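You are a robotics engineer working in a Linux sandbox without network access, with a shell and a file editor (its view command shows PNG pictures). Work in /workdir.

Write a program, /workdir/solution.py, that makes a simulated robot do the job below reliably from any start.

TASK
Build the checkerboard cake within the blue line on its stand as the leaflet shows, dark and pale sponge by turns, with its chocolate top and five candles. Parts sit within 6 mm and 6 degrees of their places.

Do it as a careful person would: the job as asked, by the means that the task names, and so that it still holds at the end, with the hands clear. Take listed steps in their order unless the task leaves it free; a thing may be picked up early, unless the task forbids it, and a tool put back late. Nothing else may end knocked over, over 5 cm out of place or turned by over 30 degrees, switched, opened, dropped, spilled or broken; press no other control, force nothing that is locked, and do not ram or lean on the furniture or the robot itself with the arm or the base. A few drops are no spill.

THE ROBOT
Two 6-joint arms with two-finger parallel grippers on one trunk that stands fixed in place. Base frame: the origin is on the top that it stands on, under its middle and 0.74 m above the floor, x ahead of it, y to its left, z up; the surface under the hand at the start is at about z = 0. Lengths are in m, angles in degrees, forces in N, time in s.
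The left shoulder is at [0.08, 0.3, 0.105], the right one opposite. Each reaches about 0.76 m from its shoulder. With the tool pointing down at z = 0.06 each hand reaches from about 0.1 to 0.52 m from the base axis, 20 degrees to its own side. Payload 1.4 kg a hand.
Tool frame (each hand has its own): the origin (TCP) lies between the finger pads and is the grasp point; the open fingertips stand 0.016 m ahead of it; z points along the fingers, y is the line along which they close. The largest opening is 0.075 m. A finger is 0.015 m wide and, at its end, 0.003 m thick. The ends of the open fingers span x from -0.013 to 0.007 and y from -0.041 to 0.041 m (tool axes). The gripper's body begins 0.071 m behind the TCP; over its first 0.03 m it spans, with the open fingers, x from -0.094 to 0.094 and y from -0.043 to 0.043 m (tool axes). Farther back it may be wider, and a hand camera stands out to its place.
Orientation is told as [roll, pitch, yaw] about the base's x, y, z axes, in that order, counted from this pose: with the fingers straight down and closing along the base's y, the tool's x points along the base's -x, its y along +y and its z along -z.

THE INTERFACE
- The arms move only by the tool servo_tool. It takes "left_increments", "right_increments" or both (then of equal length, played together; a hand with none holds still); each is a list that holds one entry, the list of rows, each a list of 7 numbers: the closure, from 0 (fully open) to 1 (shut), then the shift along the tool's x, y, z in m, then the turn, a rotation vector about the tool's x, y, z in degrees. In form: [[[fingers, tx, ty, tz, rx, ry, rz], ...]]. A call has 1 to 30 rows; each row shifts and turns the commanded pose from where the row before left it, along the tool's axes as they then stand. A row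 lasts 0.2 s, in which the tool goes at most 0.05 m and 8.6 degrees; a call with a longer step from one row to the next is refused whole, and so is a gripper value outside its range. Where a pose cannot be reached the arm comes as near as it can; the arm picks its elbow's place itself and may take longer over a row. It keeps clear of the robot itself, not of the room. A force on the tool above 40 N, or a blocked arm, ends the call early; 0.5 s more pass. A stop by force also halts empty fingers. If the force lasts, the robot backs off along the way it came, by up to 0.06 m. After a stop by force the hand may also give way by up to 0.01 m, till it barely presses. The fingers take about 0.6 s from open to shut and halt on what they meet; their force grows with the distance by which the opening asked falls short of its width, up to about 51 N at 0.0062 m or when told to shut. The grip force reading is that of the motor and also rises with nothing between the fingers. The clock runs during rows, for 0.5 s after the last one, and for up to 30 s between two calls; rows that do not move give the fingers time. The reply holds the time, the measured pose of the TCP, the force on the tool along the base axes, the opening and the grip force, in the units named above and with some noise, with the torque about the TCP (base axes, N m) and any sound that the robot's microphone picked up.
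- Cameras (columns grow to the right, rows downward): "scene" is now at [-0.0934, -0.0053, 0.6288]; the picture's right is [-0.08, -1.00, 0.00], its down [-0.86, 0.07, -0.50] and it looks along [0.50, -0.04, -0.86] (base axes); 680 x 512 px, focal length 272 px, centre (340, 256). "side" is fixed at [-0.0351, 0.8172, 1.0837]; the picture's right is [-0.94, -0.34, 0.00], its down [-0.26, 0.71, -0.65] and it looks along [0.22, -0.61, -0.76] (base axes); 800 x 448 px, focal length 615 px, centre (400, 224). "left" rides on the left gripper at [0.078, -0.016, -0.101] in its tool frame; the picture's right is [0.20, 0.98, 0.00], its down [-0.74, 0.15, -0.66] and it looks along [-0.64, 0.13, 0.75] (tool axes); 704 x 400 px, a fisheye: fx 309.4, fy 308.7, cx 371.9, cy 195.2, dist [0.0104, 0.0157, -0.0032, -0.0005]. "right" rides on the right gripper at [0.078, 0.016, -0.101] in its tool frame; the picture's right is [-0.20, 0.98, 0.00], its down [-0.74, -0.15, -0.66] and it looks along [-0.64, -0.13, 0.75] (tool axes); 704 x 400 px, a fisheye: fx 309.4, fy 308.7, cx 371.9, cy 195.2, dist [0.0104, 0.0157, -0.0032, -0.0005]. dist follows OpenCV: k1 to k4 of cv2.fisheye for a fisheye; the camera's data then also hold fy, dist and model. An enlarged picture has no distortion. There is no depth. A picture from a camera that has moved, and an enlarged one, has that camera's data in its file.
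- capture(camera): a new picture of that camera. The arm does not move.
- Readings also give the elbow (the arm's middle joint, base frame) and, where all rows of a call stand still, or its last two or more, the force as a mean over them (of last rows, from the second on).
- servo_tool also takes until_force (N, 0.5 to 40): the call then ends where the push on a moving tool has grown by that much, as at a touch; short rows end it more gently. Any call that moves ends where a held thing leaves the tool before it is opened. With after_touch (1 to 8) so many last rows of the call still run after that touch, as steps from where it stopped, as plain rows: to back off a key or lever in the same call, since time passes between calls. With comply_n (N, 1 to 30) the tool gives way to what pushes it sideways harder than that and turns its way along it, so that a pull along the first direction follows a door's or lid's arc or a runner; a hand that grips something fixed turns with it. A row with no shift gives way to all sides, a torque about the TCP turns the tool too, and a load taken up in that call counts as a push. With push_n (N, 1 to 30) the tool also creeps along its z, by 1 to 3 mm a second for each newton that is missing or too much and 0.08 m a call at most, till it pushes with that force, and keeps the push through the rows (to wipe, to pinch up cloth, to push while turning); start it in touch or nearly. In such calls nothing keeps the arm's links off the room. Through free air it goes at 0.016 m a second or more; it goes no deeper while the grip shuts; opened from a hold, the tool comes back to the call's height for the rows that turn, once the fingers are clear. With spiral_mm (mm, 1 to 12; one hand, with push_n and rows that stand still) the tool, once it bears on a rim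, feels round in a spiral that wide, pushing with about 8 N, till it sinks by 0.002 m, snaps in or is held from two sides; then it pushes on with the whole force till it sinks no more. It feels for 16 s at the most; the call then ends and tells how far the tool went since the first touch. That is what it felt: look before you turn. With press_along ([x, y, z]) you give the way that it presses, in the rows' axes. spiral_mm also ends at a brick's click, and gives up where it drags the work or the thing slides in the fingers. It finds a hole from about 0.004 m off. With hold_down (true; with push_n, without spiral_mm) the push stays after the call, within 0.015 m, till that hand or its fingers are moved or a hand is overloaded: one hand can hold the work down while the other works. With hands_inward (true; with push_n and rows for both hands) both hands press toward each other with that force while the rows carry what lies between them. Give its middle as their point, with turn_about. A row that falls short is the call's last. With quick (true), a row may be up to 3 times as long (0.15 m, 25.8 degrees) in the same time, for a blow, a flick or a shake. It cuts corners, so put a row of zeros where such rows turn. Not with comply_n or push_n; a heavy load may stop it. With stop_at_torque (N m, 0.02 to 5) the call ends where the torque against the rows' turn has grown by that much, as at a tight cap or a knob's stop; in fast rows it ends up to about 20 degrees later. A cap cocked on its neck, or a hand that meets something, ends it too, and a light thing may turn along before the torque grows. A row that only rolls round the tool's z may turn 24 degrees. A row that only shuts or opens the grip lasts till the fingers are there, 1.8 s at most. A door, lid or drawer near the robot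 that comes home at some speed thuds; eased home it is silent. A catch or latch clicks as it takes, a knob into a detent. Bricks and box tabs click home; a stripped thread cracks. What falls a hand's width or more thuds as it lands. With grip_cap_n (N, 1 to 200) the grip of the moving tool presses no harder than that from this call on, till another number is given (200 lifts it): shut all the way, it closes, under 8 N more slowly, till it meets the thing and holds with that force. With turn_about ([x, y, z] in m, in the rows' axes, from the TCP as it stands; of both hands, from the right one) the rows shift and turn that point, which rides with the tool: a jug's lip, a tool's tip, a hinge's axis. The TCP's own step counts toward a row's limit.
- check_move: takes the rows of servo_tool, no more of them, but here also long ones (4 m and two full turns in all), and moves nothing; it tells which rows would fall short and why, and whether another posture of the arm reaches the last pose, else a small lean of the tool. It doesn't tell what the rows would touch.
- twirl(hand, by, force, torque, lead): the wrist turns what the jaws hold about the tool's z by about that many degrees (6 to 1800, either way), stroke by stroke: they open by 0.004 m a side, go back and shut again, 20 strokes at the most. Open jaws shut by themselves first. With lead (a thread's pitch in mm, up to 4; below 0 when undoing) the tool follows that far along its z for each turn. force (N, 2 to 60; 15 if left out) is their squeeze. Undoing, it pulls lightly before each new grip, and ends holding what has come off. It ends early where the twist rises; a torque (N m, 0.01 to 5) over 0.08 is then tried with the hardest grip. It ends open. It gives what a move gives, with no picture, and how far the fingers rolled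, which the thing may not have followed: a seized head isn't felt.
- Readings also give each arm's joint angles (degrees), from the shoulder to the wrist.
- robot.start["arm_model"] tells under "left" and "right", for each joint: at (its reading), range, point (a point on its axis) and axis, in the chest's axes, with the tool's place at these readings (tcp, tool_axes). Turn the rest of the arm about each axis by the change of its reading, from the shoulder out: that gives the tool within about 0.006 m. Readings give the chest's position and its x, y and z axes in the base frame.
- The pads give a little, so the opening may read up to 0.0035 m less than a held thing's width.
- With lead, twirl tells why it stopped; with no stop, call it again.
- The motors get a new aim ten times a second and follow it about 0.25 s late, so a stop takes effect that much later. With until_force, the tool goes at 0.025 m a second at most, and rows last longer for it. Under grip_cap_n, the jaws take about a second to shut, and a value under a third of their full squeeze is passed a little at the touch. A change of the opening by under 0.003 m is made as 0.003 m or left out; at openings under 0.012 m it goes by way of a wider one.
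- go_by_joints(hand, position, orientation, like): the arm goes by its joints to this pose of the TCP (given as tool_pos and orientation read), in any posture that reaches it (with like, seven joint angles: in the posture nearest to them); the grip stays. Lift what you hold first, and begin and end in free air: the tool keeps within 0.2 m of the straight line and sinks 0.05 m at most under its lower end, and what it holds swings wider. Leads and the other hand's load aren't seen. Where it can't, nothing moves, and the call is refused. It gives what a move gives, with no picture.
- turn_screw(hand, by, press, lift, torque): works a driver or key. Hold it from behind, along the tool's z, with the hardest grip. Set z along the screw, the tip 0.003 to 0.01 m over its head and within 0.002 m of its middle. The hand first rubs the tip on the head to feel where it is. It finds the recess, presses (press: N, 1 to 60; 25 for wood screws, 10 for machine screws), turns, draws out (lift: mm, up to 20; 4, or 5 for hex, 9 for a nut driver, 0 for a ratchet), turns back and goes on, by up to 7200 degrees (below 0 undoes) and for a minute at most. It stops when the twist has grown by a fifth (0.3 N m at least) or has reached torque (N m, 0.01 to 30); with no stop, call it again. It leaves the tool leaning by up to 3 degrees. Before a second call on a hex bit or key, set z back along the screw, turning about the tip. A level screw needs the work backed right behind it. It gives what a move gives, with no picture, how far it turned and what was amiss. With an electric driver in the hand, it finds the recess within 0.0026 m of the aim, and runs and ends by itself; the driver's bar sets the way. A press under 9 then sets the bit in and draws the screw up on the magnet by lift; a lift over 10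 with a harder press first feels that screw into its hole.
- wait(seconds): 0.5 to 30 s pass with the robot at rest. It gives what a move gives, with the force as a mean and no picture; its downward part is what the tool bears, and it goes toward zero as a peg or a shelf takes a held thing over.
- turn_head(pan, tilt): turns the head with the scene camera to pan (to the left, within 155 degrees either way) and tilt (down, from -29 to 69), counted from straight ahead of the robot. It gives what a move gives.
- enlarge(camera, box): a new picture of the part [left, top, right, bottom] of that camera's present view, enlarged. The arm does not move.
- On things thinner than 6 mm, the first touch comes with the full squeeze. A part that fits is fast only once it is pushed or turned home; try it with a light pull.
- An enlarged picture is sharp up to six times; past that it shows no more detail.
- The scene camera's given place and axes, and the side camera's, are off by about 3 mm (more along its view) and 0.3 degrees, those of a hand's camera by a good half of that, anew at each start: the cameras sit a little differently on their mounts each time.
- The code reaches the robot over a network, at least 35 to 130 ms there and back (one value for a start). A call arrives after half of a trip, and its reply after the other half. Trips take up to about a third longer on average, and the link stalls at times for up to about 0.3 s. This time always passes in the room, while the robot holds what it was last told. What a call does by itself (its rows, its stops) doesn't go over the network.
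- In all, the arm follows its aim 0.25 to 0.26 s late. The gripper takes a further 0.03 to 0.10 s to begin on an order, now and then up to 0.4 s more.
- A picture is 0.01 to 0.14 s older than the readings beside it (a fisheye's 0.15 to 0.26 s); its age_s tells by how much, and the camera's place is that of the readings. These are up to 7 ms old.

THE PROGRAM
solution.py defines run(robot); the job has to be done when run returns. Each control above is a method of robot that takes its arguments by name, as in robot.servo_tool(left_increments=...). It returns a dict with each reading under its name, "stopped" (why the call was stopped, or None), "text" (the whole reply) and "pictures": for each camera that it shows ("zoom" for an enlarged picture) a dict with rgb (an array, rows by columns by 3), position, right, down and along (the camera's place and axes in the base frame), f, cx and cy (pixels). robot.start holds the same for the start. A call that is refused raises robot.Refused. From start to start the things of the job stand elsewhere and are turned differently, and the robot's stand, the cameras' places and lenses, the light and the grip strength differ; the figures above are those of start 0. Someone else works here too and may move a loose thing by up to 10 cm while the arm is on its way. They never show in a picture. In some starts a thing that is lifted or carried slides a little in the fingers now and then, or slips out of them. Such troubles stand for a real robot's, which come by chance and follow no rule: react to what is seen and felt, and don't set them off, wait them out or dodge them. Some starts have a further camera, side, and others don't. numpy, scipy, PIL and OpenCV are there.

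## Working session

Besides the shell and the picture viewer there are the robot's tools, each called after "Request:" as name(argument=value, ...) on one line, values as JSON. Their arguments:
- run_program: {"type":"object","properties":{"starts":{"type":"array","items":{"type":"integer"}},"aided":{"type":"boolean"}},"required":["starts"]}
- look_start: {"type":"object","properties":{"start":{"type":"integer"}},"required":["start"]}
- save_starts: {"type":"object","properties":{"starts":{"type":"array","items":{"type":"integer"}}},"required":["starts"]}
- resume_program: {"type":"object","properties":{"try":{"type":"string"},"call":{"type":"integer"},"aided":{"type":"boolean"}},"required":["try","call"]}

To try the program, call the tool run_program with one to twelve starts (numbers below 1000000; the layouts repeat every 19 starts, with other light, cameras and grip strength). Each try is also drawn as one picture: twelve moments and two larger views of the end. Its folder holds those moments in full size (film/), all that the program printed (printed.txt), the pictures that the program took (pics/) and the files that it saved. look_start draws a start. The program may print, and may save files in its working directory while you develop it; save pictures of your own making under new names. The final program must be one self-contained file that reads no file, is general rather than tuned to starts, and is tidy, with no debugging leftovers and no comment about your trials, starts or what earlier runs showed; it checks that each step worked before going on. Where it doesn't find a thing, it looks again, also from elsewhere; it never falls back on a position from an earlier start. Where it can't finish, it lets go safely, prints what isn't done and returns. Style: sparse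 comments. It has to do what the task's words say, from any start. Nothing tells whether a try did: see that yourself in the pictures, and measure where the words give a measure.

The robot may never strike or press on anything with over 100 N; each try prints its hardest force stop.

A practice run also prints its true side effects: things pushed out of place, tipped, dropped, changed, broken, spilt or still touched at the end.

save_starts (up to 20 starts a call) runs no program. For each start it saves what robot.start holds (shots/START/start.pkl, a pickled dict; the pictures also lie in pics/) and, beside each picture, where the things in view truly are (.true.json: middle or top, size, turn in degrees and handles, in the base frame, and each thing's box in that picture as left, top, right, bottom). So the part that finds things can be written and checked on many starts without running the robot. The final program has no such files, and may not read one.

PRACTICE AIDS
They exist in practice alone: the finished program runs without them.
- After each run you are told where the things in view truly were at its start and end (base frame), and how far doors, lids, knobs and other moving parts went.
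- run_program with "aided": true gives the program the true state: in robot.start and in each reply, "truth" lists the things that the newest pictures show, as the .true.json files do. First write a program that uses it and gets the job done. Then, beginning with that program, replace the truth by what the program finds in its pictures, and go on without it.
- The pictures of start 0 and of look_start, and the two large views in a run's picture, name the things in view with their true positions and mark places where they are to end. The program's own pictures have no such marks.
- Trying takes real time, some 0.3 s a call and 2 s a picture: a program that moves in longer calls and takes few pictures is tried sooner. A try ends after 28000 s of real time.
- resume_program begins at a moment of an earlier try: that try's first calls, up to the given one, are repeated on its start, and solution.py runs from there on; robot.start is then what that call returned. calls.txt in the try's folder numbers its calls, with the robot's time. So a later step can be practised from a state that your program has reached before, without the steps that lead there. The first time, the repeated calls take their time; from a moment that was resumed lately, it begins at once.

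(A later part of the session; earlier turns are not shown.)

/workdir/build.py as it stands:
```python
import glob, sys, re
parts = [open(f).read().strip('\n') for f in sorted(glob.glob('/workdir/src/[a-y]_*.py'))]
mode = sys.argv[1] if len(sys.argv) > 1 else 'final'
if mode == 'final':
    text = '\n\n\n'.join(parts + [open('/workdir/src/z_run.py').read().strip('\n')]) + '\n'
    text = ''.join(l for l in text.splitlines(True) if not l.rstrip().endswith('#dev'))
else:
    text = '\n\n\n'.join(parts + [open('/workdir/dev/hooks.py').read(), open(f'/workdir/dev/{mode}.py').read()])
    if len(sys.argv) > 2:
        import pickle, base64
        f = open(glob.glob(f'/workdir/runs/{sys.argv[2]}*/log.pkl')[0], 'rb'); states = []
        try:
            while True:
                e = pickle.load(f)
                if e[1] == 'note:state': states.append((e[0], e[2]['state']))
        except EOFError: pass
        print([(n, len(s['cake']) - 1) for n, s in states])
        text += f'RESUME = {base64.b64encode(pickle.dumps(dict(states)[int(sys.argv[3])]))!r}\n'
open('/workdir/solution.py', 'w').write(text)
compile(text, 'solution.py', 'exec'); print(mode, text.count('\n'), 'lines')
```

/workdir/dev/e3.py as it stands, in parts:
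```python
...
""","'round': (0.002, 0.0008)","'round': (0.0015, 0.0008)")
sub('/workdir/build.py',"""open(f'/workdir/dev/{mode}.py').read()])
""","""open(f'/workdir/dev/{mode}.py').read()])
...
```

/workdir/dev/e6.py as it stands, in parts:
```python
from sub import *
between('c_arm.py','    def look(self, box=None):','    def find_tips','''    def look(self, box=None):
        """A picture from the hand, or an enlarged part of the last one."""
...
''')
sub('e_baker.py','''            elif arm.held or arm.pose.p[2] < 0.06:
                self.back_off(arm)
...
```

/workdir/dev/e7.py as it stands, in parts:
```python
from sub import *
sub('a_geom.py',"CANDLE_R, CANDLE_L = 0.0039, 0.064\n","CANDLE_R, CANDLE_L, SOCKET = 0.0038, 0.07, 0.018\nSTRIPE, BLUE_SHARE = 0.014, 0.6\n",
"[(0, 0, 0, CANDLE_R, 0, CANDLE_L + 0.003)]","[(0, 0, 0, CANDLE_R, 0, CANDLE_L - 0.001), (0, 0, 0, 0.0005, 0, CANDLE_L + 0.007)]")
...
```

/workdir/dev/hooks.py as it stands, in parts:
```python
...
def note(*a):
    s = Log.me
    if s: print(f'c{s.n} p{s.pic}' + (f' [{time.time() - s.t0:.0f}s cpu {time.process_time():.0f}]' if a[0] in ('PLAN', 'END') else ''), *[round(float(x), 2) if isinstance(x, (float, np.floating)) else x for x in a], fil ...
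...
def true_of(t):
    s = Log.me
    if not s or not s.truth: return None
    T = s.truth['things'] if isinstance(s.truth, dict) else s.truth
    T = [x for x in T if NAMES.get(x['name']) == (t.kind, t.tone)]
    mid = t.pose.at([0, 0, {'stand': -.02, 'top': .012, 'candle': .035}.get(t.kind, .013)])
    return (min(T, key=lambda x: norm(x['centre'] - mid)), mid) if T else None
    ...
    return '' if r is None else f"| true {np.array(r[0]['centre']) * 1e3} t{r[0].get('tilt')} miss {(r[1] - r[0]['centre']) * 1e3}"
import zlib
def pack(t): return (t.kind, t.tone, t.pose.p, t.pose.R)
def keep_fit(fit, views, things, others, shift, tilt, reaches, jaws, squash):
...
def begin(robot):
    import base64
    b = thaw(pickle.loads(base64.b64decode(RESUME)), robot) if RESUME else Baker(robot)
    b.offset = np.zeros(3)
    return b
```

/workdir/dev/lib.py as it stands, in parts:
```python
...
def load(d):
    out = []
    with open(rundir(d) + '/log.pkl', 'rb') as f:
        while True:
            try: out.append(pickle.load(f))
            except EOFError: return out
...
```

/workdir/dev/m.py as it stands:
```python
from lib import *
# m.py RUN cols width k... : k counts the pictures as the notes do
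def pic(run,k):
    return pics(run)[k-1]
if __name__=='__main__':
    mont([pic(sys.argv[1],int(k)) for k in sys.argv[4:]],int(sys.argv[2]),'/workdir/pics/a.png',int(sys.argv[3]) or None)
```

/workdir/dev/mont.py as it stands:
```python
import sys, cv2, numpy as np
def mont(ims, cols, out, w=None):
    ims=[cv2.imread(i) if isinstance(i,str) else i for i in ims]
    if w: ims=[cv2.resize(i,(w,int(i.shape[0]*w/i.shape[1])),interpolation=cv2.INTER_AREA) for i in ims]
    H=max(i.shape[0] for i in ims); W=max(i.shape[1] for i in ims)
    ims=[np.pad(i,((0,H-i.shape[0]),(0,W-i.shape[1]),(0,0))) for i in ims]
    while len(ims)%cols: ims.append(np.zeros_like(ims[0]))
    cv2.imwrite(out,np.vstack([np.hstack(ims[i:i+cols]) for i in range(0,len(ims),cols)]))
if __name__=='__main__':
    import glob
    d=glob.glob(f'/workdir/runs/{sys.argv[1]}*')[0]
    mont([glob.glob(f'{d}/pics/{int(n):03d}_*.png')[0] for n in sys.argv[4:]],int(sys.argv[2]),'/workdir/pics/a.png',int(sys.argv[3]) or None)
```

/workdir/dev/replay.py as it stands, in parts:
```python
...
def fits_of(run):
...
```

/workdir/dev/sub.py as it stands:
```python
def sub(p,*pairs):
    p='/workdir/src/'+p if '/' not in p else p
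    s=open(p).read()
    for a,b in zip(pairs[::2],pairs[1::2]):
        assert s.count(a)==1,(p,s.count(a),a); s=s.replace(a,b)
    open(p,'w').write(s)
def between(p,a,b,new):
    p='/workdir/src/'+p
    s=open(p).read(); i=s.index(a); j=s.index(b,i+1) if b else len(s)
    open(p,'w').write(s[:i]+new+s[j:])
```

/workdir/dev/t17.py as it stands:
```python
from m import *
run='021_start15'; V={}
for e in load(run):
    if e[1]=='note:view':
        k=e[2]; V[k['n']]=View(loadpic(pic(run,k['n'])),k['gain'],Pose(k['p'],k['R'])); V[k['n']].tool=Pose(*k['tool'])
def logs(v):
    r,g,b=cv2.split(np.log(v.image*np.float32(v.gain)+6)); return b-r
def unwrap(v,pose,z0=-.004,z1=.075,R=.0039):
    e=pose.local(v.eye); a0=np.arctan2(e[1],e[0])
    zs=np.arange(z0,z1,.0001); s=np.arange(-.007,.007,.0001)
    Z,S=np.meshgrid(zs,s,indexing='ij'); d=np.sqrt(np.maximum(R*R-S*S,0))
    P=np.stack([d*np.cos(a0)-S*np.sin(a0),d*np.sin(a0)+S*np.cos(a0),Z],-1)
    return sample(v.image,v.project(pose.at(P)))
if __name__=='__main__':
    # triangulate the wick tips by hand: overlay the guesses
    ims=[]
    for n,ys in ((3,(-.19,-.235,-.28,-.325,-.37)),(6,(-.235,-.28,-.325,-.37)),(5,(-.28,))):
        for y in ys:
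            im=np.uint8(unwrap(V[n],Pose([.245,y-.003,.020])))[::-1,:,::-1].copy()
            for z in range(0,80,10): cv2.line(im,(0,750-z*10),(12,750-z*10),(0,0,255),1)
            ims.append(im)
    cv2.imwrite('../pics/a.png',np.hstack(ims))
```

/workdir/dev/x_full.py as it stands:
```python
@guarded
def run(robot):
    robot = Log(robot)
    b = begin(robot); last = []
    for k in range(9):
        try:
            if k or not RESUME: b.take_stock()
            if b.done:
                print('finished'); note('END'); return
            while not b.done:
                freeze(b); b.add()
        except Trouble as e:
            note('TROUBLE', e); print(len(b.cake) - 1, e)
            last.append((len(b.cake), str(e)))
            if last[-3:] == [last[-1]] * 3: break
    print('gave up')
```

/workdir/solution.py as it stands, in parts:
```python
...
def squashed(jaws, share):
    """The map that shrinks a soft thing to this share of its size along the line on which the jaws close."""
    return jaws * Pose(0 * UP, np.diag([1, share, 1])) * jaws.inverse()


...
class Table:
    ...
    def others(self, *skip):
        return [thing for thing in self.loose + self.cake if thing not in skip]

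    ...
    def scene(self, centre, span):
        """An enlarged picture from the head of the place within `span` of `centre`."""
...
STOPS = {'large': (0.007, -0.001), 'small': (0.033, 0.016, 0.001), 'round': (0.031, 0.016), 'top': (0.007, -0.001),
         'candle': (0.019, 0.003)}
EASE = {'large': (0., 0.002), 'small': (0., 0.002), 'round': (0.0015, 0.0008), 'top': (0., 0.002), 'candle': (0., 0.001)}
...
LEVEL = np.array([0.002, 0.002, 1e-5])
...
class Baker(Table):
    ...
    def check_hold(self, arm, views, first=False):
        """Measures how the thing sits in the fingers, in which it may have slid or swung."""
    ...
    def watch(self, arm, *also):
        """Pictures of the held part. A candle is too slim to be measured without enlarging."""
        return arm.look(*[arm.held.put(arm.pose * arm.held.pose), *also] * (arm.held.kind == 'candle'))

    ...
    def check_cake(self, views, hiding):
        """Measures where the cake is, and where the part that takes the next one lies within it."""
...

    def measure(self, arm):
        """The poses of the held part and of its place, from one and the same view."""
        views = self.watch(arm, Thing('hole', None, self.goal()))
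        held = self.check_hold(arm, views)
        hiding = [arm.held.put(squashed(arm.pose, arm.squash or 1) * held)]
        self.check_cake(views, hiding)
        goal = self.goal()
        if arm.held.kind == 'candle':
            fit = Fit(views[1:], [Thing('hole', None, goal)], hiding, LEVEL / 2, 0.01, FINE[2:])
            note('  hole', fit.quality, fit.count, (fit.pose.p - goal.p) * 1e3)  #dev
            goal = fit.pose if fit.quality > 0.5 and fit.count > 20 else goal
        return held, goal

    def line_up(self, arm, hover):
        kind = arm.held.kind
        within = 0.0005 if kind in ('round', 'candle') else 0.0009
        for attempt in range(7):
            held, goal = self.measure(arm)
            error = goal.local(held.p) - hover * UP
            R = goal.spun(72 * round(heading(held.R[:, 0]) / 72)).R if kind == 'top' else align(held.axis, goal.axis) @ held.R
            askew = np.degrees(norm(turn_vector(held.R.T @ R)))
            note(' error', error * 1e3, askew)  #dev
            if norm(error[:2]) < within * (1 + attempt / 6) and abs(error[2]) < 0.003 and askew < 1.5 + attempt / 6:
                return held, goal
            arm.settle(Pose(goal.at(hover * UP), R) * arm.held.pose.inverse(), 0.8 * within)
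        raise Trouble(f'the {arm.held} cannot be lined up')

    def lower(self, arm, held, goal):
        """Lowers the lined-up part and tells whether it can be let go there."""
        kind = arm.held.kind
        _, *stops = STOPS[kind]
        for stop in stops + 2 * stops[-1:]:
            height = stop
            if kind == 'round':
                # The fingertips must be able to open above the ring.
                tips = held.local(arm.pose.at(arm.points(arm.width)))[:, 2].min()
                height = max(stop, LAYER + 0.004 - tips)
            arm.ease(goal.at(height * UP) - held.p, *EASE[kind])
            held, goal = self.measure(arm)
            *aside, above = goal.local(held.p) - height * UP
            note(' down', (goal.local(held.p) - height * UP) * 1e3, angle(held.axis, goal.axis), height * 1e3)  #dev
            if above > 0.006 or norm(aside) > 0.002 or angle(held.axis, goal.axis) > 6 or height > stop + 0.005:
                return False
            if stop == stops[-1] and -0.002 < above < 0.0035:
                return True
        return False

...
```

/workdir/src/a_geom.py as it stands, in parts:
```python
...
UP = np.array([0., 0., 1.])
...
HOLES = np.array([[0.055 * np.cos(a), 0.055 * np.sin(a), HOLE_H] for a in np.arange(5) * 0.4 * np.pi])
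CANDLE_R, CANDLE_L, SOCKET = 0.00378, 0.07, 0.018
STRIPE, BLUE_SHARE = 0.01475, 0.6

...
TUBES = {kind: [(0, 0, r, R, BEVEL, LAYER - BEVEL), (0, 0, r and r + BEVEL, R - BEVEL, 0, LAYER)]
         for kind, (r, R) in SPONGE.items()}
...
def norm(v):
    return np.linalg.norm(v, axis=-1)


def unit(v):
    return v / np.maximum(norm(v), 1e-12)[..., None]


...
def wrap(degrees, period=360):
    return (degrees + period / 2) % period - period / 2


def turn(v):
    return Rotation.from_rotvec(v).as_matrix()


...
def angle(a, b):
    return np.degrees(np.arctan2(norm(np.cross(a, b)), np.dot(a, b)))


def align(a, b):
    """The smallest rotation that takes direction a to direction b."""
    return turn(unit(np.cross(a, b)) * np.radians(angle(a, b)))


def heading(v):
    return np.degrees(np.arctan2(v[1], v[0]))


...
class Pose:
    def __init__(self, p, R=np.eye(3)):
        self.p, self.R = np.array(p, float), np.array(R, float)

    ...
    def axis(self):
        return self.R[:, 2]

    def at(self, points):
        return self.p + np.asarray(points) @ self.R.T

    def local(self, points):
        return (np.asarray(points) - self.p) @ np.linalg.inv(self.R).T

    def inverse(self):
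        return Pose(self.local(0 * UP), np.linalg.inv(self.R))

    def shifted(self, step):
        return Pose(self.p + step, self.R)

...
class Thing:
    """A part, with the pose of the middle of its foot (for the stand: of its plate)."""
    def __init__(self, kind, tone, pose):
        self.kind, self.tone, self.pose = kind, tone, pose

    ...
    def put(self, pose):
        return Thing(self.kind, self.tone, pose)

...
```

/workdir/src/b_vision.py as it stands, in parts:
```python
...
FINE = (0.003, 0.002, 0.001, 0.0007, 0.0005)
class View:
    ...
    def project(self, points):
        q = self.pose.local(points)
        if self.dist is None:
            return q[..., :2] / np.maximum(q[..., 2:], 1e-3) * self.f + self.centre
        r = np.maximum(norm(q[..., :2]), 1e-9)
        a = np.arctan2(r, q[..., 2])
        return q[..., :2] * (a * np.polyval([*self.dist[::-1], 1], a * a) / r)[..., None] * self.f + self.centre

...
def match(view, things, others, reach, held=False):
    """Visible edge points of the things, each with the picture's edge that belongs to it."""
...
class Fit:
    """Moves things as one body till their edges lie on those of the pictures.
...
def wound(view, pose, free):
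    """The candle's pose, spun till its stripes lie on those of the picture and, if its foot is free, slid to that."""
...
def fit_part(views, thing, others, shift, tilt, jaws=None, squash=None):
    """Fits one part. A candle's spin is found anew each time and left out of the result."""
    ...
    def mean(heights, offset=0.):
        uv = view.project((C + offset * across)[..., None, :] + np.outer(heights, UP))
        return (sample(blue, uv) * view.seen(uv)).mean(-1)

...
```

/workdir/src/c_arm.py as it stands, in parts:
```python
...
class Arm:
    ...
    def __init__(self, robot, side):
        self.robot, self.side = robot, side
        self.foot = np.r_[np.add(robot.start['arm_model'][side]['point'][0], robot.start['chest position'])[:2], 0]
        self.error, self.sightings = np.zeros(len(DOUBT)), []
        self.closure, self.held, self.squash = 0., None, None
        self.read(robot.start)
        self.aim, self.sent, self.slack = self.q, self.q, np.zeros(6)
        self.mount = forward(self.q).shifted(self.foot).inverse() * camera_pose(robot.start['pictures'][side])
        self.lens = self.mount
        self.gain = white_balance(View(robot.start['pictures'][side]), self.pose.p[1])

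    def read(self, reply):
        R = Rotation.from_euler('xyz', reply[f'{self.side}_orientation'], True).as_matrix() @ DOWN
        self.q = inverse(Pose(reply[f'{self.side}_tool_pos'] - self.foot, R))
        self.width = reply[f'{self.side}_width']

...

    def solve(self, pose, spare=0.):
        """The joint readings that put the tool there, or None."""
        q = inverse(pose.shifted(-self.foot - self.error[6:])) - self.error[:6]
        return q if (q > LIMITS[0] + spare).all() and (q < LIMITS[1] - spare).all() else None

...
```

```bash
cd /workdir/dev; python3 m.py 022 3 600 10 12 14 18 22 6; python3 - <<'EOF'
from lib import *
L=load('022')
for e in L:
    if e[0] in (0,17) and e[3].get('truth'):
        T=e[3]['truth']; T=T['things'] if isinstance(T,dict) else T
        for t in T:
            if 'candle' in t['name'] or 'top' in t['name'] or 'board' in t['name']: print(e[0],t)
EOF
```

```text
0 {'name': 'chocolate cake top', 'centre': [0.416, -0.267, 0.144], 'size': [0.146, 0.146, 0.023], 'yaw': -18.0, 'tilt': 0, 'foot_top_z': [0.132, 0.155]}
0 {'name': 'birthday candle', 'centre': [0.244, -0.19, 0.054], 'size': [0.008, 0.008, 0.07], 'yaw': -90.0, 'tilt': 0, 'foot_top_z': [0.019, 0.089]}
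0 {'name': 'birthday candle', 'centre': [0.244, -0.235, 0.054], 'size': [0.008, 0.008, 0.07], 'yaw': -90.0, 'tilt': 0, 'foot_top_z': [0.019, 0.089]}
0 {'name': 'birthday candle', 'centre': [0.244, -0.28, 0.054], 'size': [0.008, 0.008, 0.07], 'yaw': -90.0, 'tilt': 0, 'foot_top_z': [0.019, 0.089]}
0 {'name': 'birthday candle', 'centre': [0.244, -0.325, 0.054], 'size': [0.008, 0.008, 0.07], 'yaw': -90.0, 'tilt': 0, 'foot_top_z': [0.019, 0.089]}
0 {'name': 'birthday candle', 'centre': [0.244, -0.37, 0.054], 'size': [0.008, 0.008, 0.07], 'yaw': -90.0, 'tilt': 0, 'foot_top_z': [0.019, 0.089]}
0 {'name': 'birch pastry board', 'centre': [0.372, -0.27, 0.017], 'size': [0.88, 0.32, 0.034], 'yaw': -90.0, 'tilt': 0, 'foot_top_z': [0.0, 0.034]}
17 {'name': 'chocolate cake top', 'centre': [0.416, -0.267, 0.144], 'size': [0.146, 0.146, 0.023], 'yaw': -18.0, 'tilt': 0, 'foot_top_z': [0.132, 0.155]}
17 {'name': 'birthday candle', 'centre': [0.47, -0.268, 0.204], 'size': [0.008, 0.008, 0.07], 'yaw': -114.0, 'tilt': 0, 'foot_top_z': [0.169, 0.239]}
17 {'name': 'birthday candle', 'centre': [0.244, -0.235, 0.054], 'size': [0.008, 0.008, 0.07], 'yaw': -90.0, 'tilt': 0, 'foot_top_z': [0.019, 0.089]}
17 {'name': 'birthday candle', 'centre': [0.244, -0.28, 0.054], 'size': [0.008, 0.008, 0.07], 'yaw': -90.0, 'tilt': 0, 'foot_top_z': [0.019, 0.089]}
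17 {'name': 'birthday candle', 'centre': [0.244, -0.325, 0.054], 'size': [0.008, 0.008, 0.07], 'yaw': -90.0, 'tilt': 0, 'foot_top_z': [0.019, 0.089]}
17 {'name': 'birthday candle', 'centre': [0.244, -0.37, 0.054], 'size': [0.008, 0.008, 0.07], 'yaw': -90.0, 'tilt': 0, 'foot_top_z': [0.019, 0.089]}
17 {'name': 'birch pastry board', 'centre': [0.372, -0.27, 0.017], 'size': [0.88, 0.32, 0.034], 'yaw': -90.0, 'tilt': 0, 'foot_top_z': [0.0, 0.034]}
```

View /workdir/pics/a.png

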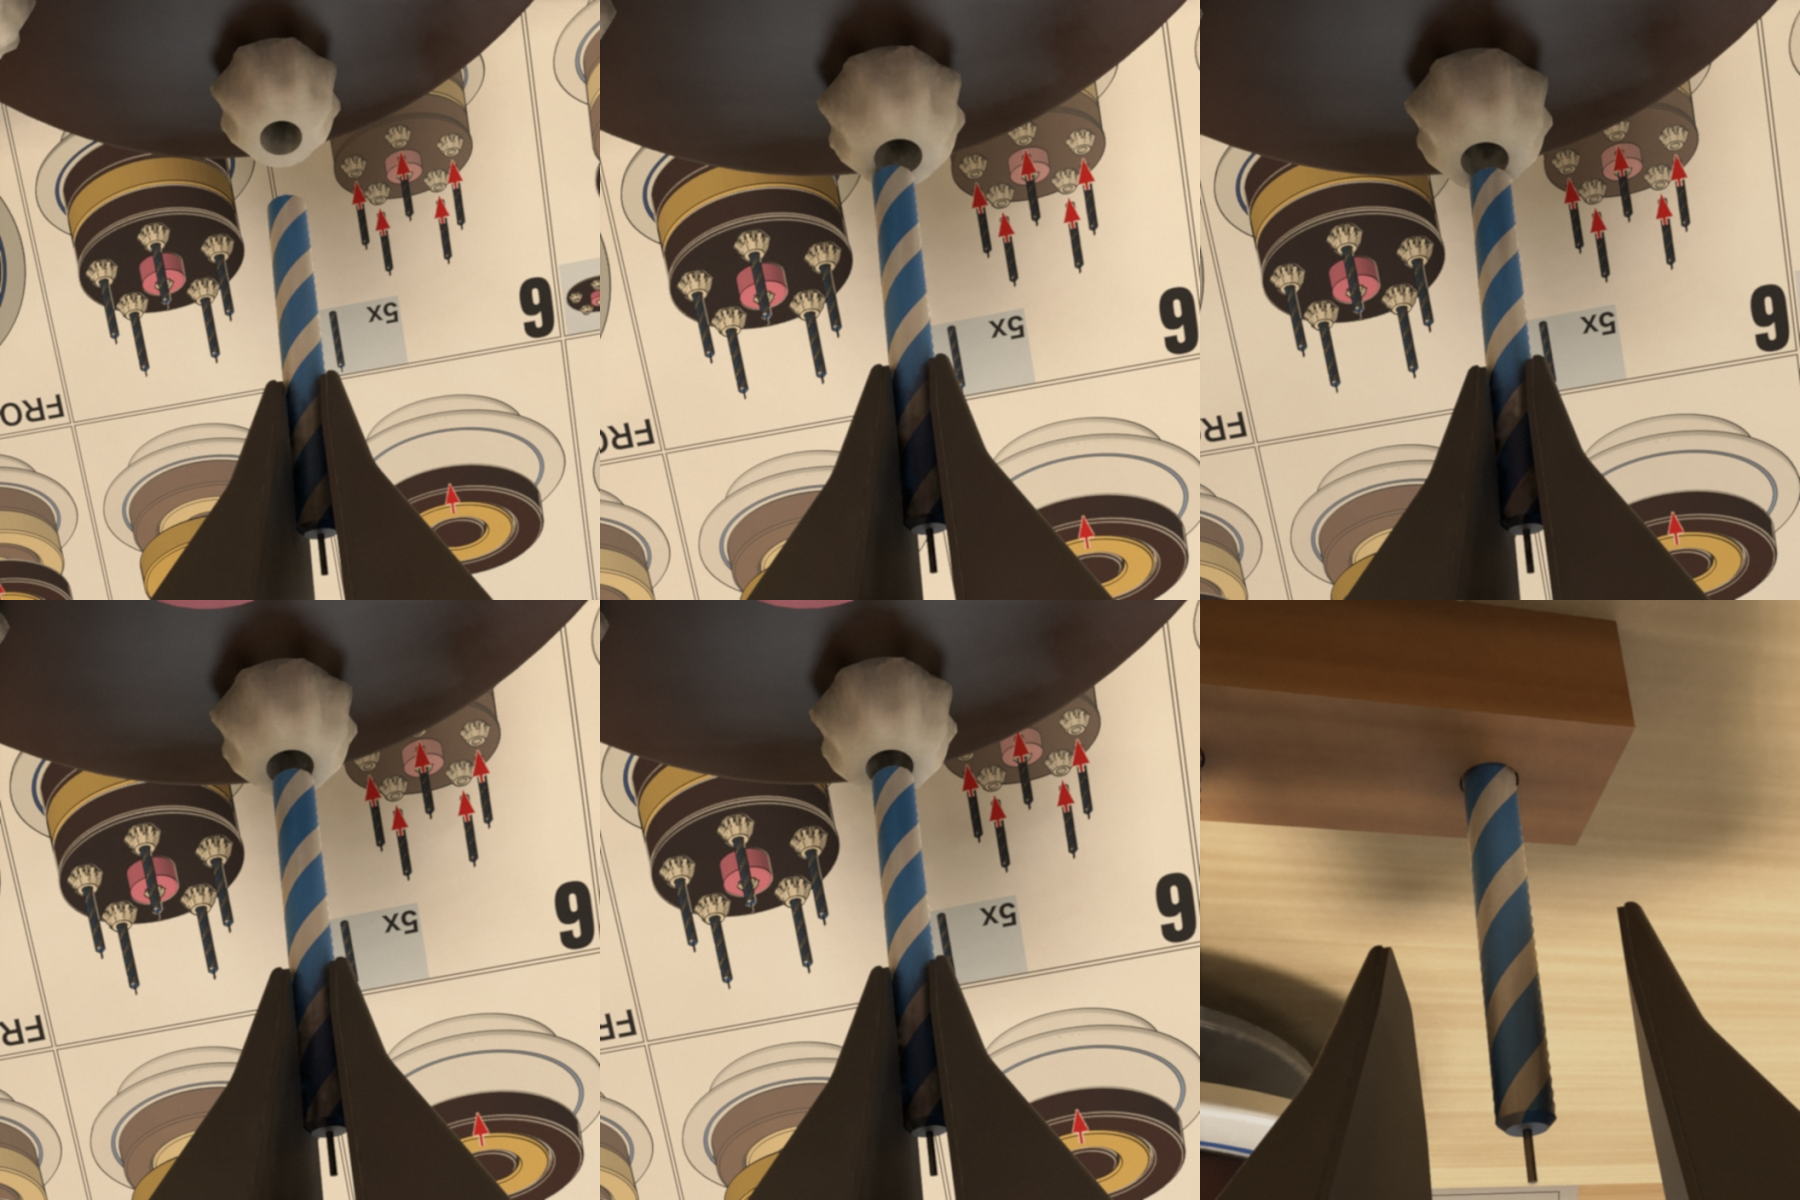

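```bash
cd /workdir/dev; cat > t21.py <<'EOF'
from t17 import *
G=Fit.__init__.__globals__
def setc(P,S,R,L):
    G['STRIPE'],G['BLUE_SHARE'],G['CANDLE_R'],G['CANDLE_L']=P,S,R,L; TUBES['candle'][0]=(0,0,0,R,0,L-.001)
def joint(ns,P,S,R,L):
    setc(P,S,R,L); vs=[V[n] for n in ns]
    pose=Pose([.244,-.2825,.0195])
    cs=[Thing('candle',None,pose*Pose([0,.045*k,0])) for k in (0,-2,-1,1,2)]
    for it in range(2):
        cs=[c.put(wound(vs[0],c.pose,False)) for c in cs]
        f=Fit(vs,cs,(),.003,2,FINE); cs=f.things
    d=np.concatenate([np.c_[match(v,cs,(),.0005),np.full(len(match(v,cs,(),.0005)),i)] for i,v in enumerate(vs)])
    return f,cs,vs
for ns in ((3,),(6,),(6,5),(3,2)):
  for P in (.0147,.015,.0153):
    f,cs,vs=joint(ns,P,.6,.0038,.07)
    out=[]
    v=vs[-1]
    for c in cs:
        d=match(v,[c],(),.0008)
        if len(d)<60: continue
        e=((v.project(d[:,:3])-d[:,3:5])*d[:,5:7]).sum(1); Pl=c.pose.local(d[:,:3]); eye=c.pose.local(v.eye)
        phi=wrap(np.degrees(np.arctan2(Pl[:,1],Pl[:,0])-np.arctan2(eye[1],eye[0])))
        dz=((v.project(d[:,:3]+1e-3*c.pose.axis)-v.project(d[:,:3]))*d[:,5:7]).sum(1)
        k=(abs(phi)<45)&(d[:,7]>.5)&(Pl[:,2]<.066); t=(abs(phi)>90)&(Pl[:,2]>.068)&(d[:,7]>.5)
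        sl=np.polyfit(Pl[k,2]*1e3,-e[k]/dz[k],1)[0]
        fl=(abs(abs(phi)-88)<4)&(Pl[:,2]<.066)&(d[:,7]>.5)
        out.append('P%.2f R%.2f top%.1f'%(P*1e3*(1+sl),3.8-np.median(e[fl]/d[fl,8])*1e3,np.median(-e[t]/d[t,8])*1e3 if t.any() else 9))
    print(ns,P,'q%.2f'%f.quality,f.pose.p*1e3,np.degrees(f.pose.axis[:2]),[round(heading(c.pose.R[:,0])) for c in cs],out)
EOF
python3 t21.py
```

```text
(3,) 0.0147 q0.65 [ 243.32 -282.55   19.39] [1.25 0.17] [54, 49, 51, 56, 57] ['P14.72 R3.79 top-0.9', 'P14.72 R3.89 top2.1', 'P14.72 R3.77 top1.6', 'P14.82 R3.73 top0.6', 'P14.97 R3.75 top1.3']
(3,) 0.015 q0.64 [ 243.84 -282.49   19.36] [0.6  0.06] [64, 59, 61, 66, 68] ['P14.97 R3.79 top-0.8', 'P14.99 R3.87 top2.1', 'P14.98 R3.82 top1.6', 'P15.02 R3.74 top0.9', 'P15.06 R3.80 top1.2']
(3,) 0.0153 q0.65 [ 244.36 -282.44   19.31] [-0.04 -0.05] [74, 69, 71, 76, 79] ['P15.22 R3.81 top0.2', 'P15.28 R3.79 top2.1', 'P15.24 R3.83 top1.6', 'P15.22 R3.80 top1.1', 'P15.15 R3.81 top1.2']
(6,) 0.0147 q0.68 [ 243.13 -281.97   18.78] [1.44 0.01] [40, 39, 38, 45, 108] ['P14.77 R3.81 top1.2', 'P14.73 R3.90 top9.0', 'P14.74 R3.87 top-1.0', 'P14.86 R3.84 top-0.1']
(6,) 0.015 q0.68 [ 244.2 -282.2   18.5] [0.81 0.02] [51, 48, 49, 54, 108] ['P15.01 R3.81 top1.2', 'P14.97 R3.84 top9.0', 'P14.99 R3.80 top-0.8', 'P15.04 R3.81 top0.2']
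(6,) 0.0153 q0.68 [ 244.88 -282.22   18.45] [0.   0.01] [61, 58, 59, 63, 108] ['P15.24 R3.78 top1.2', 'P15.25 R3.88 top9.0', 'P15.28 R3.76 top-0.9', 'P15.17 R3.84 top0.3']
(6, 5) 0.0147 q0.73 [ 243.22 -281.99   18.71] [1.42 0.01] [40, 39, 38, 44, 108] ['P14.80 R3.86 top1.0', 'P14.77 R3.93 top9.0']
(6, 5) 0.015 q0.71 [ 244.22 -282.21   18.46] [0.79 0.03] [51, 48, 49, 53, 108] ['P15.03 R3.87 top0.9', 'P15.01 R3.88 top-0.3']
(6, 5) 0.0153 q0.72 [ 244.87 -282.24   18.42] [0.02 0.05] [61, 58, 59, 63, 108] ['P15.25 R3.86 top9.0', 'P15.26 R3.84 top-0.5']
(3, 2) 0.0147 q0.64 [ 243.24 -282.54   19.29] [1.28 0.09] [52, 48, 49, 54, 56] ['P14.66 R3.81 top-0.2', 'P14.76 R3.85 top1.9', 'P14.74 R3.79 top1.6', 'P14.81 R3.69 top0.7', 'P15.02 R3.68 top1.1']
(3, 2) 0.015 q0.64 [ 243.78 -282.5    19.25] [0.62 0.02] [63, 58, 60, 65, 68] ['P14.92 R3.77 top-0.5', 'P14.97 R3.79 top1.8', 'P15.01 R3.79 top1.6', 'P14.99 R3.67 top1.1', 'P15.07 R3.73 top1.2']
(3, 2) 0.0153 q0.64 [ 244.27 -282.47   19.18] [ 0.01 -0.05] [72, 68, 69, 75, 78] ['P15.16 R3.70 top-0.4', 'P15.24 R3.80 top2.1', 'P15.19 R3.79 top1.6', 'P15.18 R3.71 top1.2', 'P15.14 R3.71 top1.0']
```

```bash
cd /workdir/dev; cat > t22.py <<'EOF'
from replay import *
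from t17 import V
G=Fit.__init__.__globals__
def setc(P,S,R,L=.07):
    G['STRIPE'],G['BLUE_SHARE'],G['CANDLE_R'],G['CANDLE_L']=P,S,R,L; TUBES['candle'][0]=(0,0,0,R,0,L-.001)
F=list(fits_of('022'))
cake=[kw for n,v,kw in F if kw['things'][0].kind=='stand'][0]
for n in (2,3,6):
    f=Fit([V[n]],cake['things'],cake['others'],.006,2.); print(n,f.quality,f.count,f.pose.p*1e3,np.degrees(f.pose.axis[:2]),np.degrees(f.spread[3:5]))
true={9:((470,-268,204),(416,-267,144)),11:((475,-270,187),(416,-267,143.5)),13:((476,-267,187),(417,-267,143.5)),15:((477,-268,186),(419,-267,143.5)),17:((479,-267,186),(422,-267,143.5)),19:((481,-267,187),(424,-267,143.5)),21:((483,-267,187),(427,-266,143.5))}
tops={}
for n,v,kw in F:
    if n in true and kw['things'][0].kind=='top':
        kw=dict(kw,shift=.004,tilt=3.); f=Fit(v(),**kw); tops[n]=f.pose; print(n,f.quality,f.count,(f.pose.p-kw['things'][0].pose.p)*1e3,np.degrees(f.pose.axis[:2]),f.spread[:3]*1e3,np.degrees(f.spread[3:5]))
for P,R in ((.01475,.00378),(.015,.00385),(.015,.004),(.01525,.0039),(.01525,.004)):
    setc(P,.6,R); E=[]
    for n,v,kw in F:
        if n in true and kw['things'][0].kind=='candle':
            f=fit_part(v(),kw['things'][0],kw['others'],.006,4.,kw['jaws'])
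            f=fit_part(v(),f.things[0],kw['others'],.006,4.,kw['jaws'])
            top=Pose(tops[n].p,align(UP,tops[n].axis))
            rel=top.local(f.pose.at([0,0,.035]))*1e3-[0,0,11.5]; E.append([*(rel-np.subtract(*true[n])),*np.degrees(top.R.T@f.pose.axis)[:2],f.quality])
    print(P,R,np.mean(E,0),np.std(E,0))
EOF
python3 t22.py
```

```text
2 0.388998631212315 156.76644837856293 [ 419.4 -273.    53.8] [0.69 0.12] [0.16 0.29]
3 0.39503025161865035 159.1971914023161 [ 419.   -272.87   54.34] [0.6  0.24] [0.14 0.27]
6 0.5672280479267061 142.37424002960324 [ 419.15 -272.61   54.51] [0.9  0.09] [0.07 0.21]
9 0.9186505098329034 118.50591576844454 [-0.12  0.23  0.32] [ 1.05 -0.2 ] [0.34 0.3  0.47] [0.34 0.29]
11 0.9008974041241933 122.5220469608903 [-0.07  0.04  0.12] [ 0.82 -0.02] [0.28 0.18 0.34] [0.22 0.21]
13 0.8857751042754561 119.57963907718658 [-0.12  0.01  0.17] [ 1.15 -0.19] [0.29 0.17 0.34] [0.22 0.19]
15 0.9090007953885673 125.44210976362228 [-0.03  0.01  0.05] [ 0.65 -0.09] [0.25 0.16 0.3 ] [0.21 0.19]
17 0.885722496612391 125.77259451895952 [-0.02  0.03  0.04] [ 0.65 -0.09] [0.25 0.15 0.3 ] [0.2  0.18]
19 0.8238940654205276 117.81685135513544 [-0.09  0.01  0.14] [ 1.08 -0.19] [0.27 0.15 0.31] [0.21 0.19]
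21 0.8632008652720187 124.30092459917068 [-0.02  0.03  0.06] [ 0.84 -0.11] [0.25 0.15 0.3 ] [0.21 0.19]
0.01475 0.00378 [-4.14  0.83  4.43 -0.48  0.05  0.75] [0.46 0.43 0.52 0.38 0.24 0.01]
0.015 0.00385 [-2.18  0.57  2.65 -0.52  0.08  0.74] [0.48 0.43 0.54 0.4  0.24 0.01]
0.015 0.004 [ 2.04  0.01  0.01  1.76 -0.12  0.73] [0.53 0.44 0.49 0.42 0.27 0.01]
0.01525 0.0039 [-0.71  0.36  1.19 -0.76  0.09  0.75] [0.41 0.43 0.46 0.37 0.24 0.01]
0.01525 0.004 [ 1.99  0.   -0.48  0.69 -0.04  0.74] [0.59 0.45 0.62 0.49 0.27 0.01]
```

```bash
cd /workdir/dev; export PYTHONPATH=/workdir/dev; cat > /tmp/ed2.py <<'EOF'
from sub import *
sub('a_geom.py','0.00378, 0.07','0.00392, 0.07','0.01475, 0.6','0.0152, 0.6')
between('e_baker.py',"    def measure(self","    def line_up",'''    def find_hole(self, view, pose, hiding):
        fit = Fit([view], [Thing('hole', None, pose)], hiding, LEVEL / 2, 0.01, FINE[2:])
        note('  hole', fit.quality, fit.count, (fit.pose.p - pose.p) * 1e3)  #dev
        return fit.pose if fit.quality > 0.5 and fit.count > 20 else pose

    def measure(self, arm):
        """The poses of the held part and of its place, from one and the same view."""
        views = self.watch(arm, Thing('hole', None, self.goal()))
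        held = self.check_hold(arm, views)
        hiding = [arm.held.put(squashed(arm.pose, arm.squash or 1) * held)]
        self.check_cake(views, hiding)
        if arm.held.kind == 'candle':
            return held, self.find_hole(views[1], self.goal(), hiding).shifted(-arm.depth * arm.sight(held.p))
        return held, self.goal()

    def cross_check(self, arm, held, goal):
        """The hand's camera is unsure how far away a candle is. The head, which looks from elsewhere, settles it."""
        view, candle, top = self.scene(goal.p + 0.03 * UP, 0.12), arm.held.put(held), self.cake[10]
        fit = Fit([view], [top], [candle, *self.others(top)], 0.005, 0.01)
        view.pose = top.pose * fit.pose.inverse() * view.pose
        view.eye = view.pose.p
        hole = self.find_hole(view, self.goal(), [candle])
        for _ in range(2):
            seen = fit_part([view], candle, self.others(), 0.002, 0.5, arm.pose)
            candle = seen.things[0]
        across = np.cross(unit(held.p - view.eye), [arm.sight(held.p), candle.pose.p - hole.p - (held.p - goal.p)])
        step = across[0] @ across[1] / (across[0] @ across[0] + 0.005)
        note('  cross', fit.quality, fit.count, seen.quality, seen.count, 'step', step * 1e3, 'depth', (arm.depth + step) * 1e3, 'sin', norm(across[0]), 'rest', norm(across[1] - step * across[0]) * 1e3)  #dev
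        if min(fit.quality, seen.quality) > 0.45 and seen.count > 25 and norm(across[1] - step * across[0]) < 0.0015:
            arm.depth = np.clip(arm.depth + step, -0.006, 0.006)
            return goal.shifted(-step * arm.sight(held.p))
        return goal

''')
sub('e_baker.py',"""            held, goal = self.measure(arm)
            error =""","""            held, goal = self.measure(arm)
            if kind == 'candle' and attempt < 2:
                goal = self.cross_check(arm, held, goal)
            error =""","'candle': (0.019, 0.003)}","'candle': (0.022, 0.01, 0.003)}",
"note(' error', error * 1e3, askew)","note(' error', error * 1e3, askew, true_rel(arm.held.put(held), self))",
"angle(held.axis, goal.axis), height * 1e3)","angle(held.axis, goal.axis), height * 1e3, true_rel(arm.held.put(held), self))")
sub('c_arm.py',"self.closure, self.held, self.squash = 0., None, None","self.closure, self.held, self.squash, self.depth = 0., None, None, 0.",
"    def solve(self","""    def sight(self, point):
        return unit(point - self.pose.at(self.lens.p))

    def solve(self""")
sub('/workdir/dev/hooks.py',"import zlib\n","""def true_rel(t, b):
    if t.kind != 'candle' or not true_of(t) or not true_of(b.cake[10]): return ''
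    top = true_of(b.cake[10])[0]; c = np.array(true_of(t)[0]['centre']) - [0, 0, .035]
    holes = np.array(top['centre']) + (HOLES * [1, 1, 0]) @ turn(UP * np.radians(wrap(top['yaw'] + 90, 72))).T + [0, 0, -.0115 + .004]
    return f'| true rel {(c - holes[norm(c - holes).argmin()]) * 1e3}'
import zlib
""","    b.offset = np.zeros(3)\n","    for a in b.arms: vars(a).setdefault('depth', 0.)\n")
EOF
python3 /tmp/ed2.py; cd ..; python3 - <<'EOF'
s=open('/workdir/dev/x_full.py').read()
s=s.replace("            if last[-3:] == [last[-1]] * 3: break","            if last[-3:] == [last[-1]] * 3 or len(last) >= MOST: break")
s="MOST = int('__MOST__')\n"+s if 'MOST =' not in s else s
open('/workdir/dev/x_full.py','w').write(s)
s=open('/workdir/build.py').read()
s=s.replace("import glob, sys, re","import glob, sys, re, os").replace("open('/workdir/solution.py', 'w').write(text)","text = text.replace('__MOST__', os.environ.get('MOST', '8'))\nopen('/workdir/solution.py', 'w').write(text)")
open('/workdir/build.py','w').write(s)
EOF
MOST=1 python3 build.py x_full 020_start15 30
```

```text
[(0, 9), (30, 10), (65, 10), (141, 10), (175, 10), (208, 10)]
x_full 1454 lines
```

Request:
resume_program(try="020_start15", call=340, aided=true)

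```text
start 15: the program ran to its end; ended at 907 s after 144 calls; force stops 0; side effects: cake candle0 is still touched; picture: runs/023_start15/film.png
truly, at the start (base frame, m): cake stand middle [0.417, -0.27, 0.034], turned -90.0 degrees; chocolate sponge round middle [0.312, -0.43, 0.027], turned -90.0 degrees; small vanilla sponge ring middle [0.247, -0.65, 0.027], turned -180.0 degrees; large chocolate sponge ring middle [0.454, 0.09, 0.027], turned -90.0 degrees; vanilla sponge round middle [0.397, -0.43, 0.027], turned -90.0 degrees; small chocolate sponge ring middle [0.15, -0.486, 0.013], turned 105.0 degrees; large vanilla sponge ring middle [0.29, 0.09, 0.027], turned -90.0 degrees; chocolate sponge round middle [0.481, -0.452, 0.027], turned -139.0 degrees; small vanilla sponge ring middle [0.292, -0.07, 0.027], turned -90.0 degrees; large chocolate sponge ring middle [0.452, -0.075, 0.027], turned -90.0 degrees; chocolate cake top middle [0.442, -0.6, 0.026], turned -90.0 degrees; birthday candle middle [0.244, -0.19, 0.054], turned -90.0 degrees; birthday candle middle [0.244, -0.235, 0.054], turned -90.0 degrees; birthday candle middle [0.244, -0.28, 0.054], turned -90.0 degrees; birthday candle middle [0.244, -0.325, 0.054], turned -90.0 degrees; birthday candle middle [0.244, -0.37, 0.054], turned -90.0 degrees
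truly, at the end (base frame, m): cake stand middle [0.417, -0.27, 0.034], turned -90.0 degrees; large chocolate sponge ring middle [0.418, -0.269, 0.119], turned -127.0 degrees; large vanilla sponge ring middle [0.418, -0.269, 0.093], turned -135.0 degrees; large chocolate sponge ring middle [0.415, -0.27, 0.067], turned -109.0 degrees; chocolate cake top middle [0.415, -0.267, 0.144], turned -18.0 degrees; birthday candle middle [0.469, -0.268, 0.196], turned -111.0 degrees; birthday candle middle [0.244, -0.235, 0.054], turned -90.0 degrees; birthday candle middle [0.244, -0.28, 0.054], turned -90.0 degrees; birthday candle middle [0.244, -0.325, 0.054], turned -90.0 degrees; birthday candle middle [0.244, -0.37, 0.054], turned -90.0 degrees; cake leaflet middle [0.644, -0.285, 0.133], turned -89.0 degrees; birch pastry board middle [0.372, -0.27, 0.017], turned -90.0 degrees; folded red t-shirt middle [0.229, 0.605, 0.031], turned -89.0 degrees; folded blue t-shirt middle [0.232, 0.609, 0.01], turned -91.0 degrees
10 the candle does not go down into its place
gave up
```

```bash
cd /workdir; grep -E "PLAN|cross|error|down|seat|TROUBLE|CRASH|slid |gripped" runs/023*/notes.txt | sed -E 's/ +/ /g; s/\[ /[/g' | cut -c1-170 | head -70
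```

```text
c0 p1 [1s cpu 2] PLAN candle right 1.32 lean 28.0 None
c12 p6 gripped 6.9 32.6
c15 p8 slid [0.6 -0.5 -0.7]
c20 p11 cross 0.88 113.16 0.79 77.5 step 2.38 depth 2.38 sin 0.22 rest 0.57
c20 p11 error [-3.7 1.3 20.3] 0.69 | true rel [-5. 1. 42.5]
c28 p14 cross 0.9 98.19 0.85 82.39 step 0.16 depth 2.54 sin 0.21 rest 0.13
c28 p14 error [-1.6 -1.8 -1.4] 0.16 | true rel [-3. -2. 21.5]
c33 p16 error [-1.1 0.5 -1. ] 0.34 | true rel [-2. 0. 21.5]
c39 p18 error [-1.4 -0.1 -2.6] 0.35 | true rel [-3. 0. 20.5]
c45 p20 error [-1.3 -1.3 -2.6] 0.66 | true rel [-2. -2. 20.5]
c50 p22 error [-1.3 0.2 0.2] 0.23 | true rel [-3. 0. 22.5]
c55 p24 error [-0.5 -0.3 0.2] 0.17 | true rel [-2. -1. 22.5]
c58 p26 down [-0.2 -0.2 3.8] 0.36 10.0 | true rel [-2. -1. 11.5]
c61 p28 down [0.5 -0.6 10.3] 0.28 3.0 | true rel [-1. -1. 1.5]
c66 p31 cross 0.86 76.01 0.76 68.8 step 0.85 depth 3.38 sin 0.2 rest 0.19
c66 p31 error [1.1 -0.6 -9.3] 0.82 | true rel [-1. -1. 11.5]
c72 p34 cross 0.89 96.68 0.83 81.31 step -0.78 depth 2.6 sin 0.2 rest 0.13
c72 p34 error [-1.1 0.4 -1.8] 0.39 | true rel [-2. 0. 20.5]
c78 p36 error [-0.4 0.3 1.6] 0.19 | true rel [-2. 0. 23.5]
c81 p38 down [-0.3 0. 3.8] 0.39 10.0 | true rel [-2. -1. 7.5]
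c84 p40 down [1.4 -0.3 9.5] 0.42 3.0 | true rel [-1. -1. 1.5]
c89 p43 cross 0.87 75.81 0.76 65.79 step 1.79 depth 4.39 sin 0.19 rest 0.13
c89 p43 error [1. -0.3 -9.3] 0.56 | true rel [-2. -1. 10.5]
c97 p46 cross 0.87 94.48 0.81 78.1 step -1.72 depth 2.67 sin 0.19 rest 0.05
c97 p46 error [-1.3 -0.4 -1.4] 0.31 | true rel [-2. -1. 20.5]
c100 p48 error [-0.5 -0.2 0.6] 0.19 | true rel [-2. -1. 22.5]
c103 p50 down [-3.7 0.7 7.1] 1.38 10.0 | true rel [-1. -1. 7.5]
c108 p53 cross 0.89 87.82 0.82 80.4 step 3.6 depth 6.26 sin 0.19 rest 0.21
c108 p53 error [-0.6 -0. -4. ] 2.14 | true rel [-1. -1. 17.5]
c116 p56 cross 0.9 109.25 0.79 77.4 step -0.35 depth 5.65 sin 0.2 rest 0.19
c116 p56 error [-0.5 0.3 -0.6] 0.29 | true rel [0. 0. 21.5]
c122 p58 error [-1.3 -0.8 -0.3] 0.42 | true rel [-1. -1. 21.5]
c128 p60 error [-1.3 -0.1 -1.9] 0.64 | true rel [-2. -1. 20.5]
c134 p62 error [-1.5 -0.5 -1.8] 0.68 | true rel [-2. -1. 21.5]
c140 p64 error [-0.6 -0.4 -0.7] 0.39 | true rel [-2. -1. 22.5]
c143 p66 down [2.1 -0.5 1.4] 1.09 10.0 | true rel [-1. -1. 10.5]
c144 p66 TROUBLE the candle does not go down into its place
```

```bash
cd /workdir; sed -n '/c20 p11 error/,/c61 p28 down/p' runs/023*/notes.txt | grep -E "off|error|cake|eased|held" | sed -E 's/ +/ /g; s/\[ /[/g; s/\| true \[.*//' | cut -c1-150
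```

```text
(no output)
```

```bash
cd /workdir; sed -E 's/ +/ /g; s/\[ /[/g; s/\| true \[.*//' runs/023*/notes.txt | sed -n '/c20 p11 error/,/c61 p28 down/p' | grep -E "off|error|cake|eased"  | cut -c1-150
```

```text
c20 p11 error [-3.7 1.3 20.3] 0.69 | true rel [-5. 1. 42.5]
c21 p11 off [-3.7 -0.7 2.9] [-0.1 -1. 0.7 -0. 0.1 0.1] [0.3 0.4 1.1 -1.5 -0.5 -0.2]
c22 p11 off [-1.5 -0. 0.8] [-0.1 -0.3 0.2 0.1 0.3 -0. ] [0.3 -0.2 1.5 -1.5 -0.5 -0.2]
c23 p11 off [-0.3 -0.4 0. ] [-0. -0. 0. 0.1 0. 0.2] [0.2 -0.4 1.5 -1.4 -0.3 -0.2]
c24 p11 off [-0.9 -0.8 -0.7] [-0. -0.3 0.5 -0.2 -0.1 0.1] [0.2 -0.4 1.5 -1.4 -0.3 -0.1]
c26 p13 cake 0.89 120.51 [-0.3 0.9 0.6] [1. -0.2] [0.5 0.2 0.4] 
c28 p14 error [-1.6 -1.8 -1.4] 0.16 | true rel [-3. -2. 21.5]
c29 p14 off [-0.6 0.9 -1.6] [0.1 -0. 0.4 -0.1 0. -0. ] [0.1 -0.5 1.5 -1.5 -0.3 -0.1]
c30 p14 off [-1.1 -0. -1.6] [0. -0.2 0.6 -0.2 -0. -0.1] [0.2 -0.5 1.5 -1.5 -0.3 -0.1]
c31 p14 off [-0.1 -0.1 -0.7] [0.1 0.1 0. 0.1 -0.1 0.2] [0.2 -0.6 1.5 -1.5 -0.3 -0.1]
c33 p16 cake 0.9 120.84 [0.3 -0.6 0.1] [0.9 -0.3] [0.5 0.2 0.4] 
c33 p16 error [-1.1 0.5 -1. ] 0.34 | true rel [-2. 0. 21.5]
c34 p16 off [-0.5 0.5 -1.6] [0.1 0.2 0. 0.2 0. 0. ] [0.2 -0.6 1.5 -1.5 -0.4 -0.1]
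c35 p16 off [-0.8 0.3 -2. ] [-0. -0.2 0.7 -0.3 0.2 0. ] [0.3 -0.5 1.5 -1.4 -0.4 -0.1]
c36 p16 off [-0.7 0.2 -2.8] [0. -0.3 1. -0.5 -0. -0. ] [0.2 -0.6 1.5 -1.5 -0.3 -0.1]
c37 p16 off [-0.9 -1.2 -1.9] [-0.1 -0.1 0.5 -0.1 -0.2 -0.2] [0.3 -0.7 1.5 -1.5 -0.3 -0.1]
c39 p18 cake 0.81 106.21 [-0.6 -0.8 0.6] [1. -0.4] [0.5 0.2 0.4] 
c39 p18 error [-1.4 -0.1 -2.6] 0.35 | true rel [-3. 0. 20.5]
c40 p18 off [-0.6 0.1 -3.3] [-0. 0. 0.7 -0.2 0.1 -0.1] [0.2 -0.8 1.5 -1.5 -0.4 -0.2]
c41 p18 off [-0.2 1.5 -3.7] [0.2 0.1 0.6 -0.3 0.1 -0.1] [0.2 -0.8 1.5 -1.5 -0.4 -0.2]
c42 p18 off [-0.6 0.2 -1.4] [0. 0.1 0. 0.2 -0. -0. ] [0.3 -0.7 1.5 -1.5 -0.3 -0.2]
c43 p18 off [-0. -0.2 -3. ] [0. 0.1 0.5 -0.2 -0.1 -0. ] [0.3 -0.6 1.5 -1.4 -0.4 -0.3]
c45 p20 cake 0.9 116.66 [0.1 0.6 -0.5] [1. -0.2] [0.5 0.2 0.4] 
c45 p20 error [-1.3 -1.3 -2.6] 0.66 | true rel [-2. -2. 20.5]
c46 p20 off [-0.3 -0.3 -1.1] [-0.1 0.2 -0. 0.2 0.1 0. ] [0.3 -0.6 1.5 -1.5 -0.4 -0.3]
c47 p20 off [-0.3 0.2 -0.9] [0.1 0.1 0. 0.1 -0.2 -0. ] [0.3 -0.5 1.5 -1.4 -0.4 -0.2]
c48 p20 off [-0.1 0.4 0. ] [0.1 0.1 -0.2 0.2 -0.1 -0.1] [0.3 -0.5 1.5 -1.4 -0.4 -0.2]
c50 p22 cake 0.88 118.24 [0.4 0.2 -0.3] [0.9 -0.3] [0.5 0.2 0.4] 
c50 p22 error [-1.3 0.2 0.2] 0.23 | true rel [-3. 0. 22.5]
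c51 p22 off [0.1 0.6 0.6] [0.1 -0. -0. -0. 0. -0.1] [0.4 -0.5 1.4 -1.3 -0.5 -0.3]
c52 p22 off [0.8 -0.2 -0.1] [0. -0.1 0.2 -0.3 -0. 0.3] [0.4 -0.5 1.4 -1.3 -0.5 -0.3]
c53 p22 off [0.2 -0.3 0.2] [-0.1 0. -0.1 0. 0.1 0. ] [0.4 -0.5 1.5 -1.5 -0.5 -0.2]
c55 p24 cake 0.88 115.95 [-0. 0.1 0.1] [0.9 -0.3] [0.5 0.2 0.4] 
c55 p24 error [-0.5 -0.3 0.2] 0.17 | true rel [-2. -1. 22.5]
c56 p24 eased [0.4 -0.6 1.4] [-0.1 0.3 -0.8 0.5 0.1 -0. ]
c58 p26 cake 0.89 122.24 [-0.2 -0.1 0.6] [1.1 -0.2] [0.4 0.2 0.3] 
c59 p26 eased [0.8 -1. 1.2] [-0.2 0.2 -0.6 0.3 0.1 0.1]
c61 p28 cake 0.88 133.14 [0.6 -0.1 -0.3] [0.8 -0.1] [0.4 0.2 0.2] 
```

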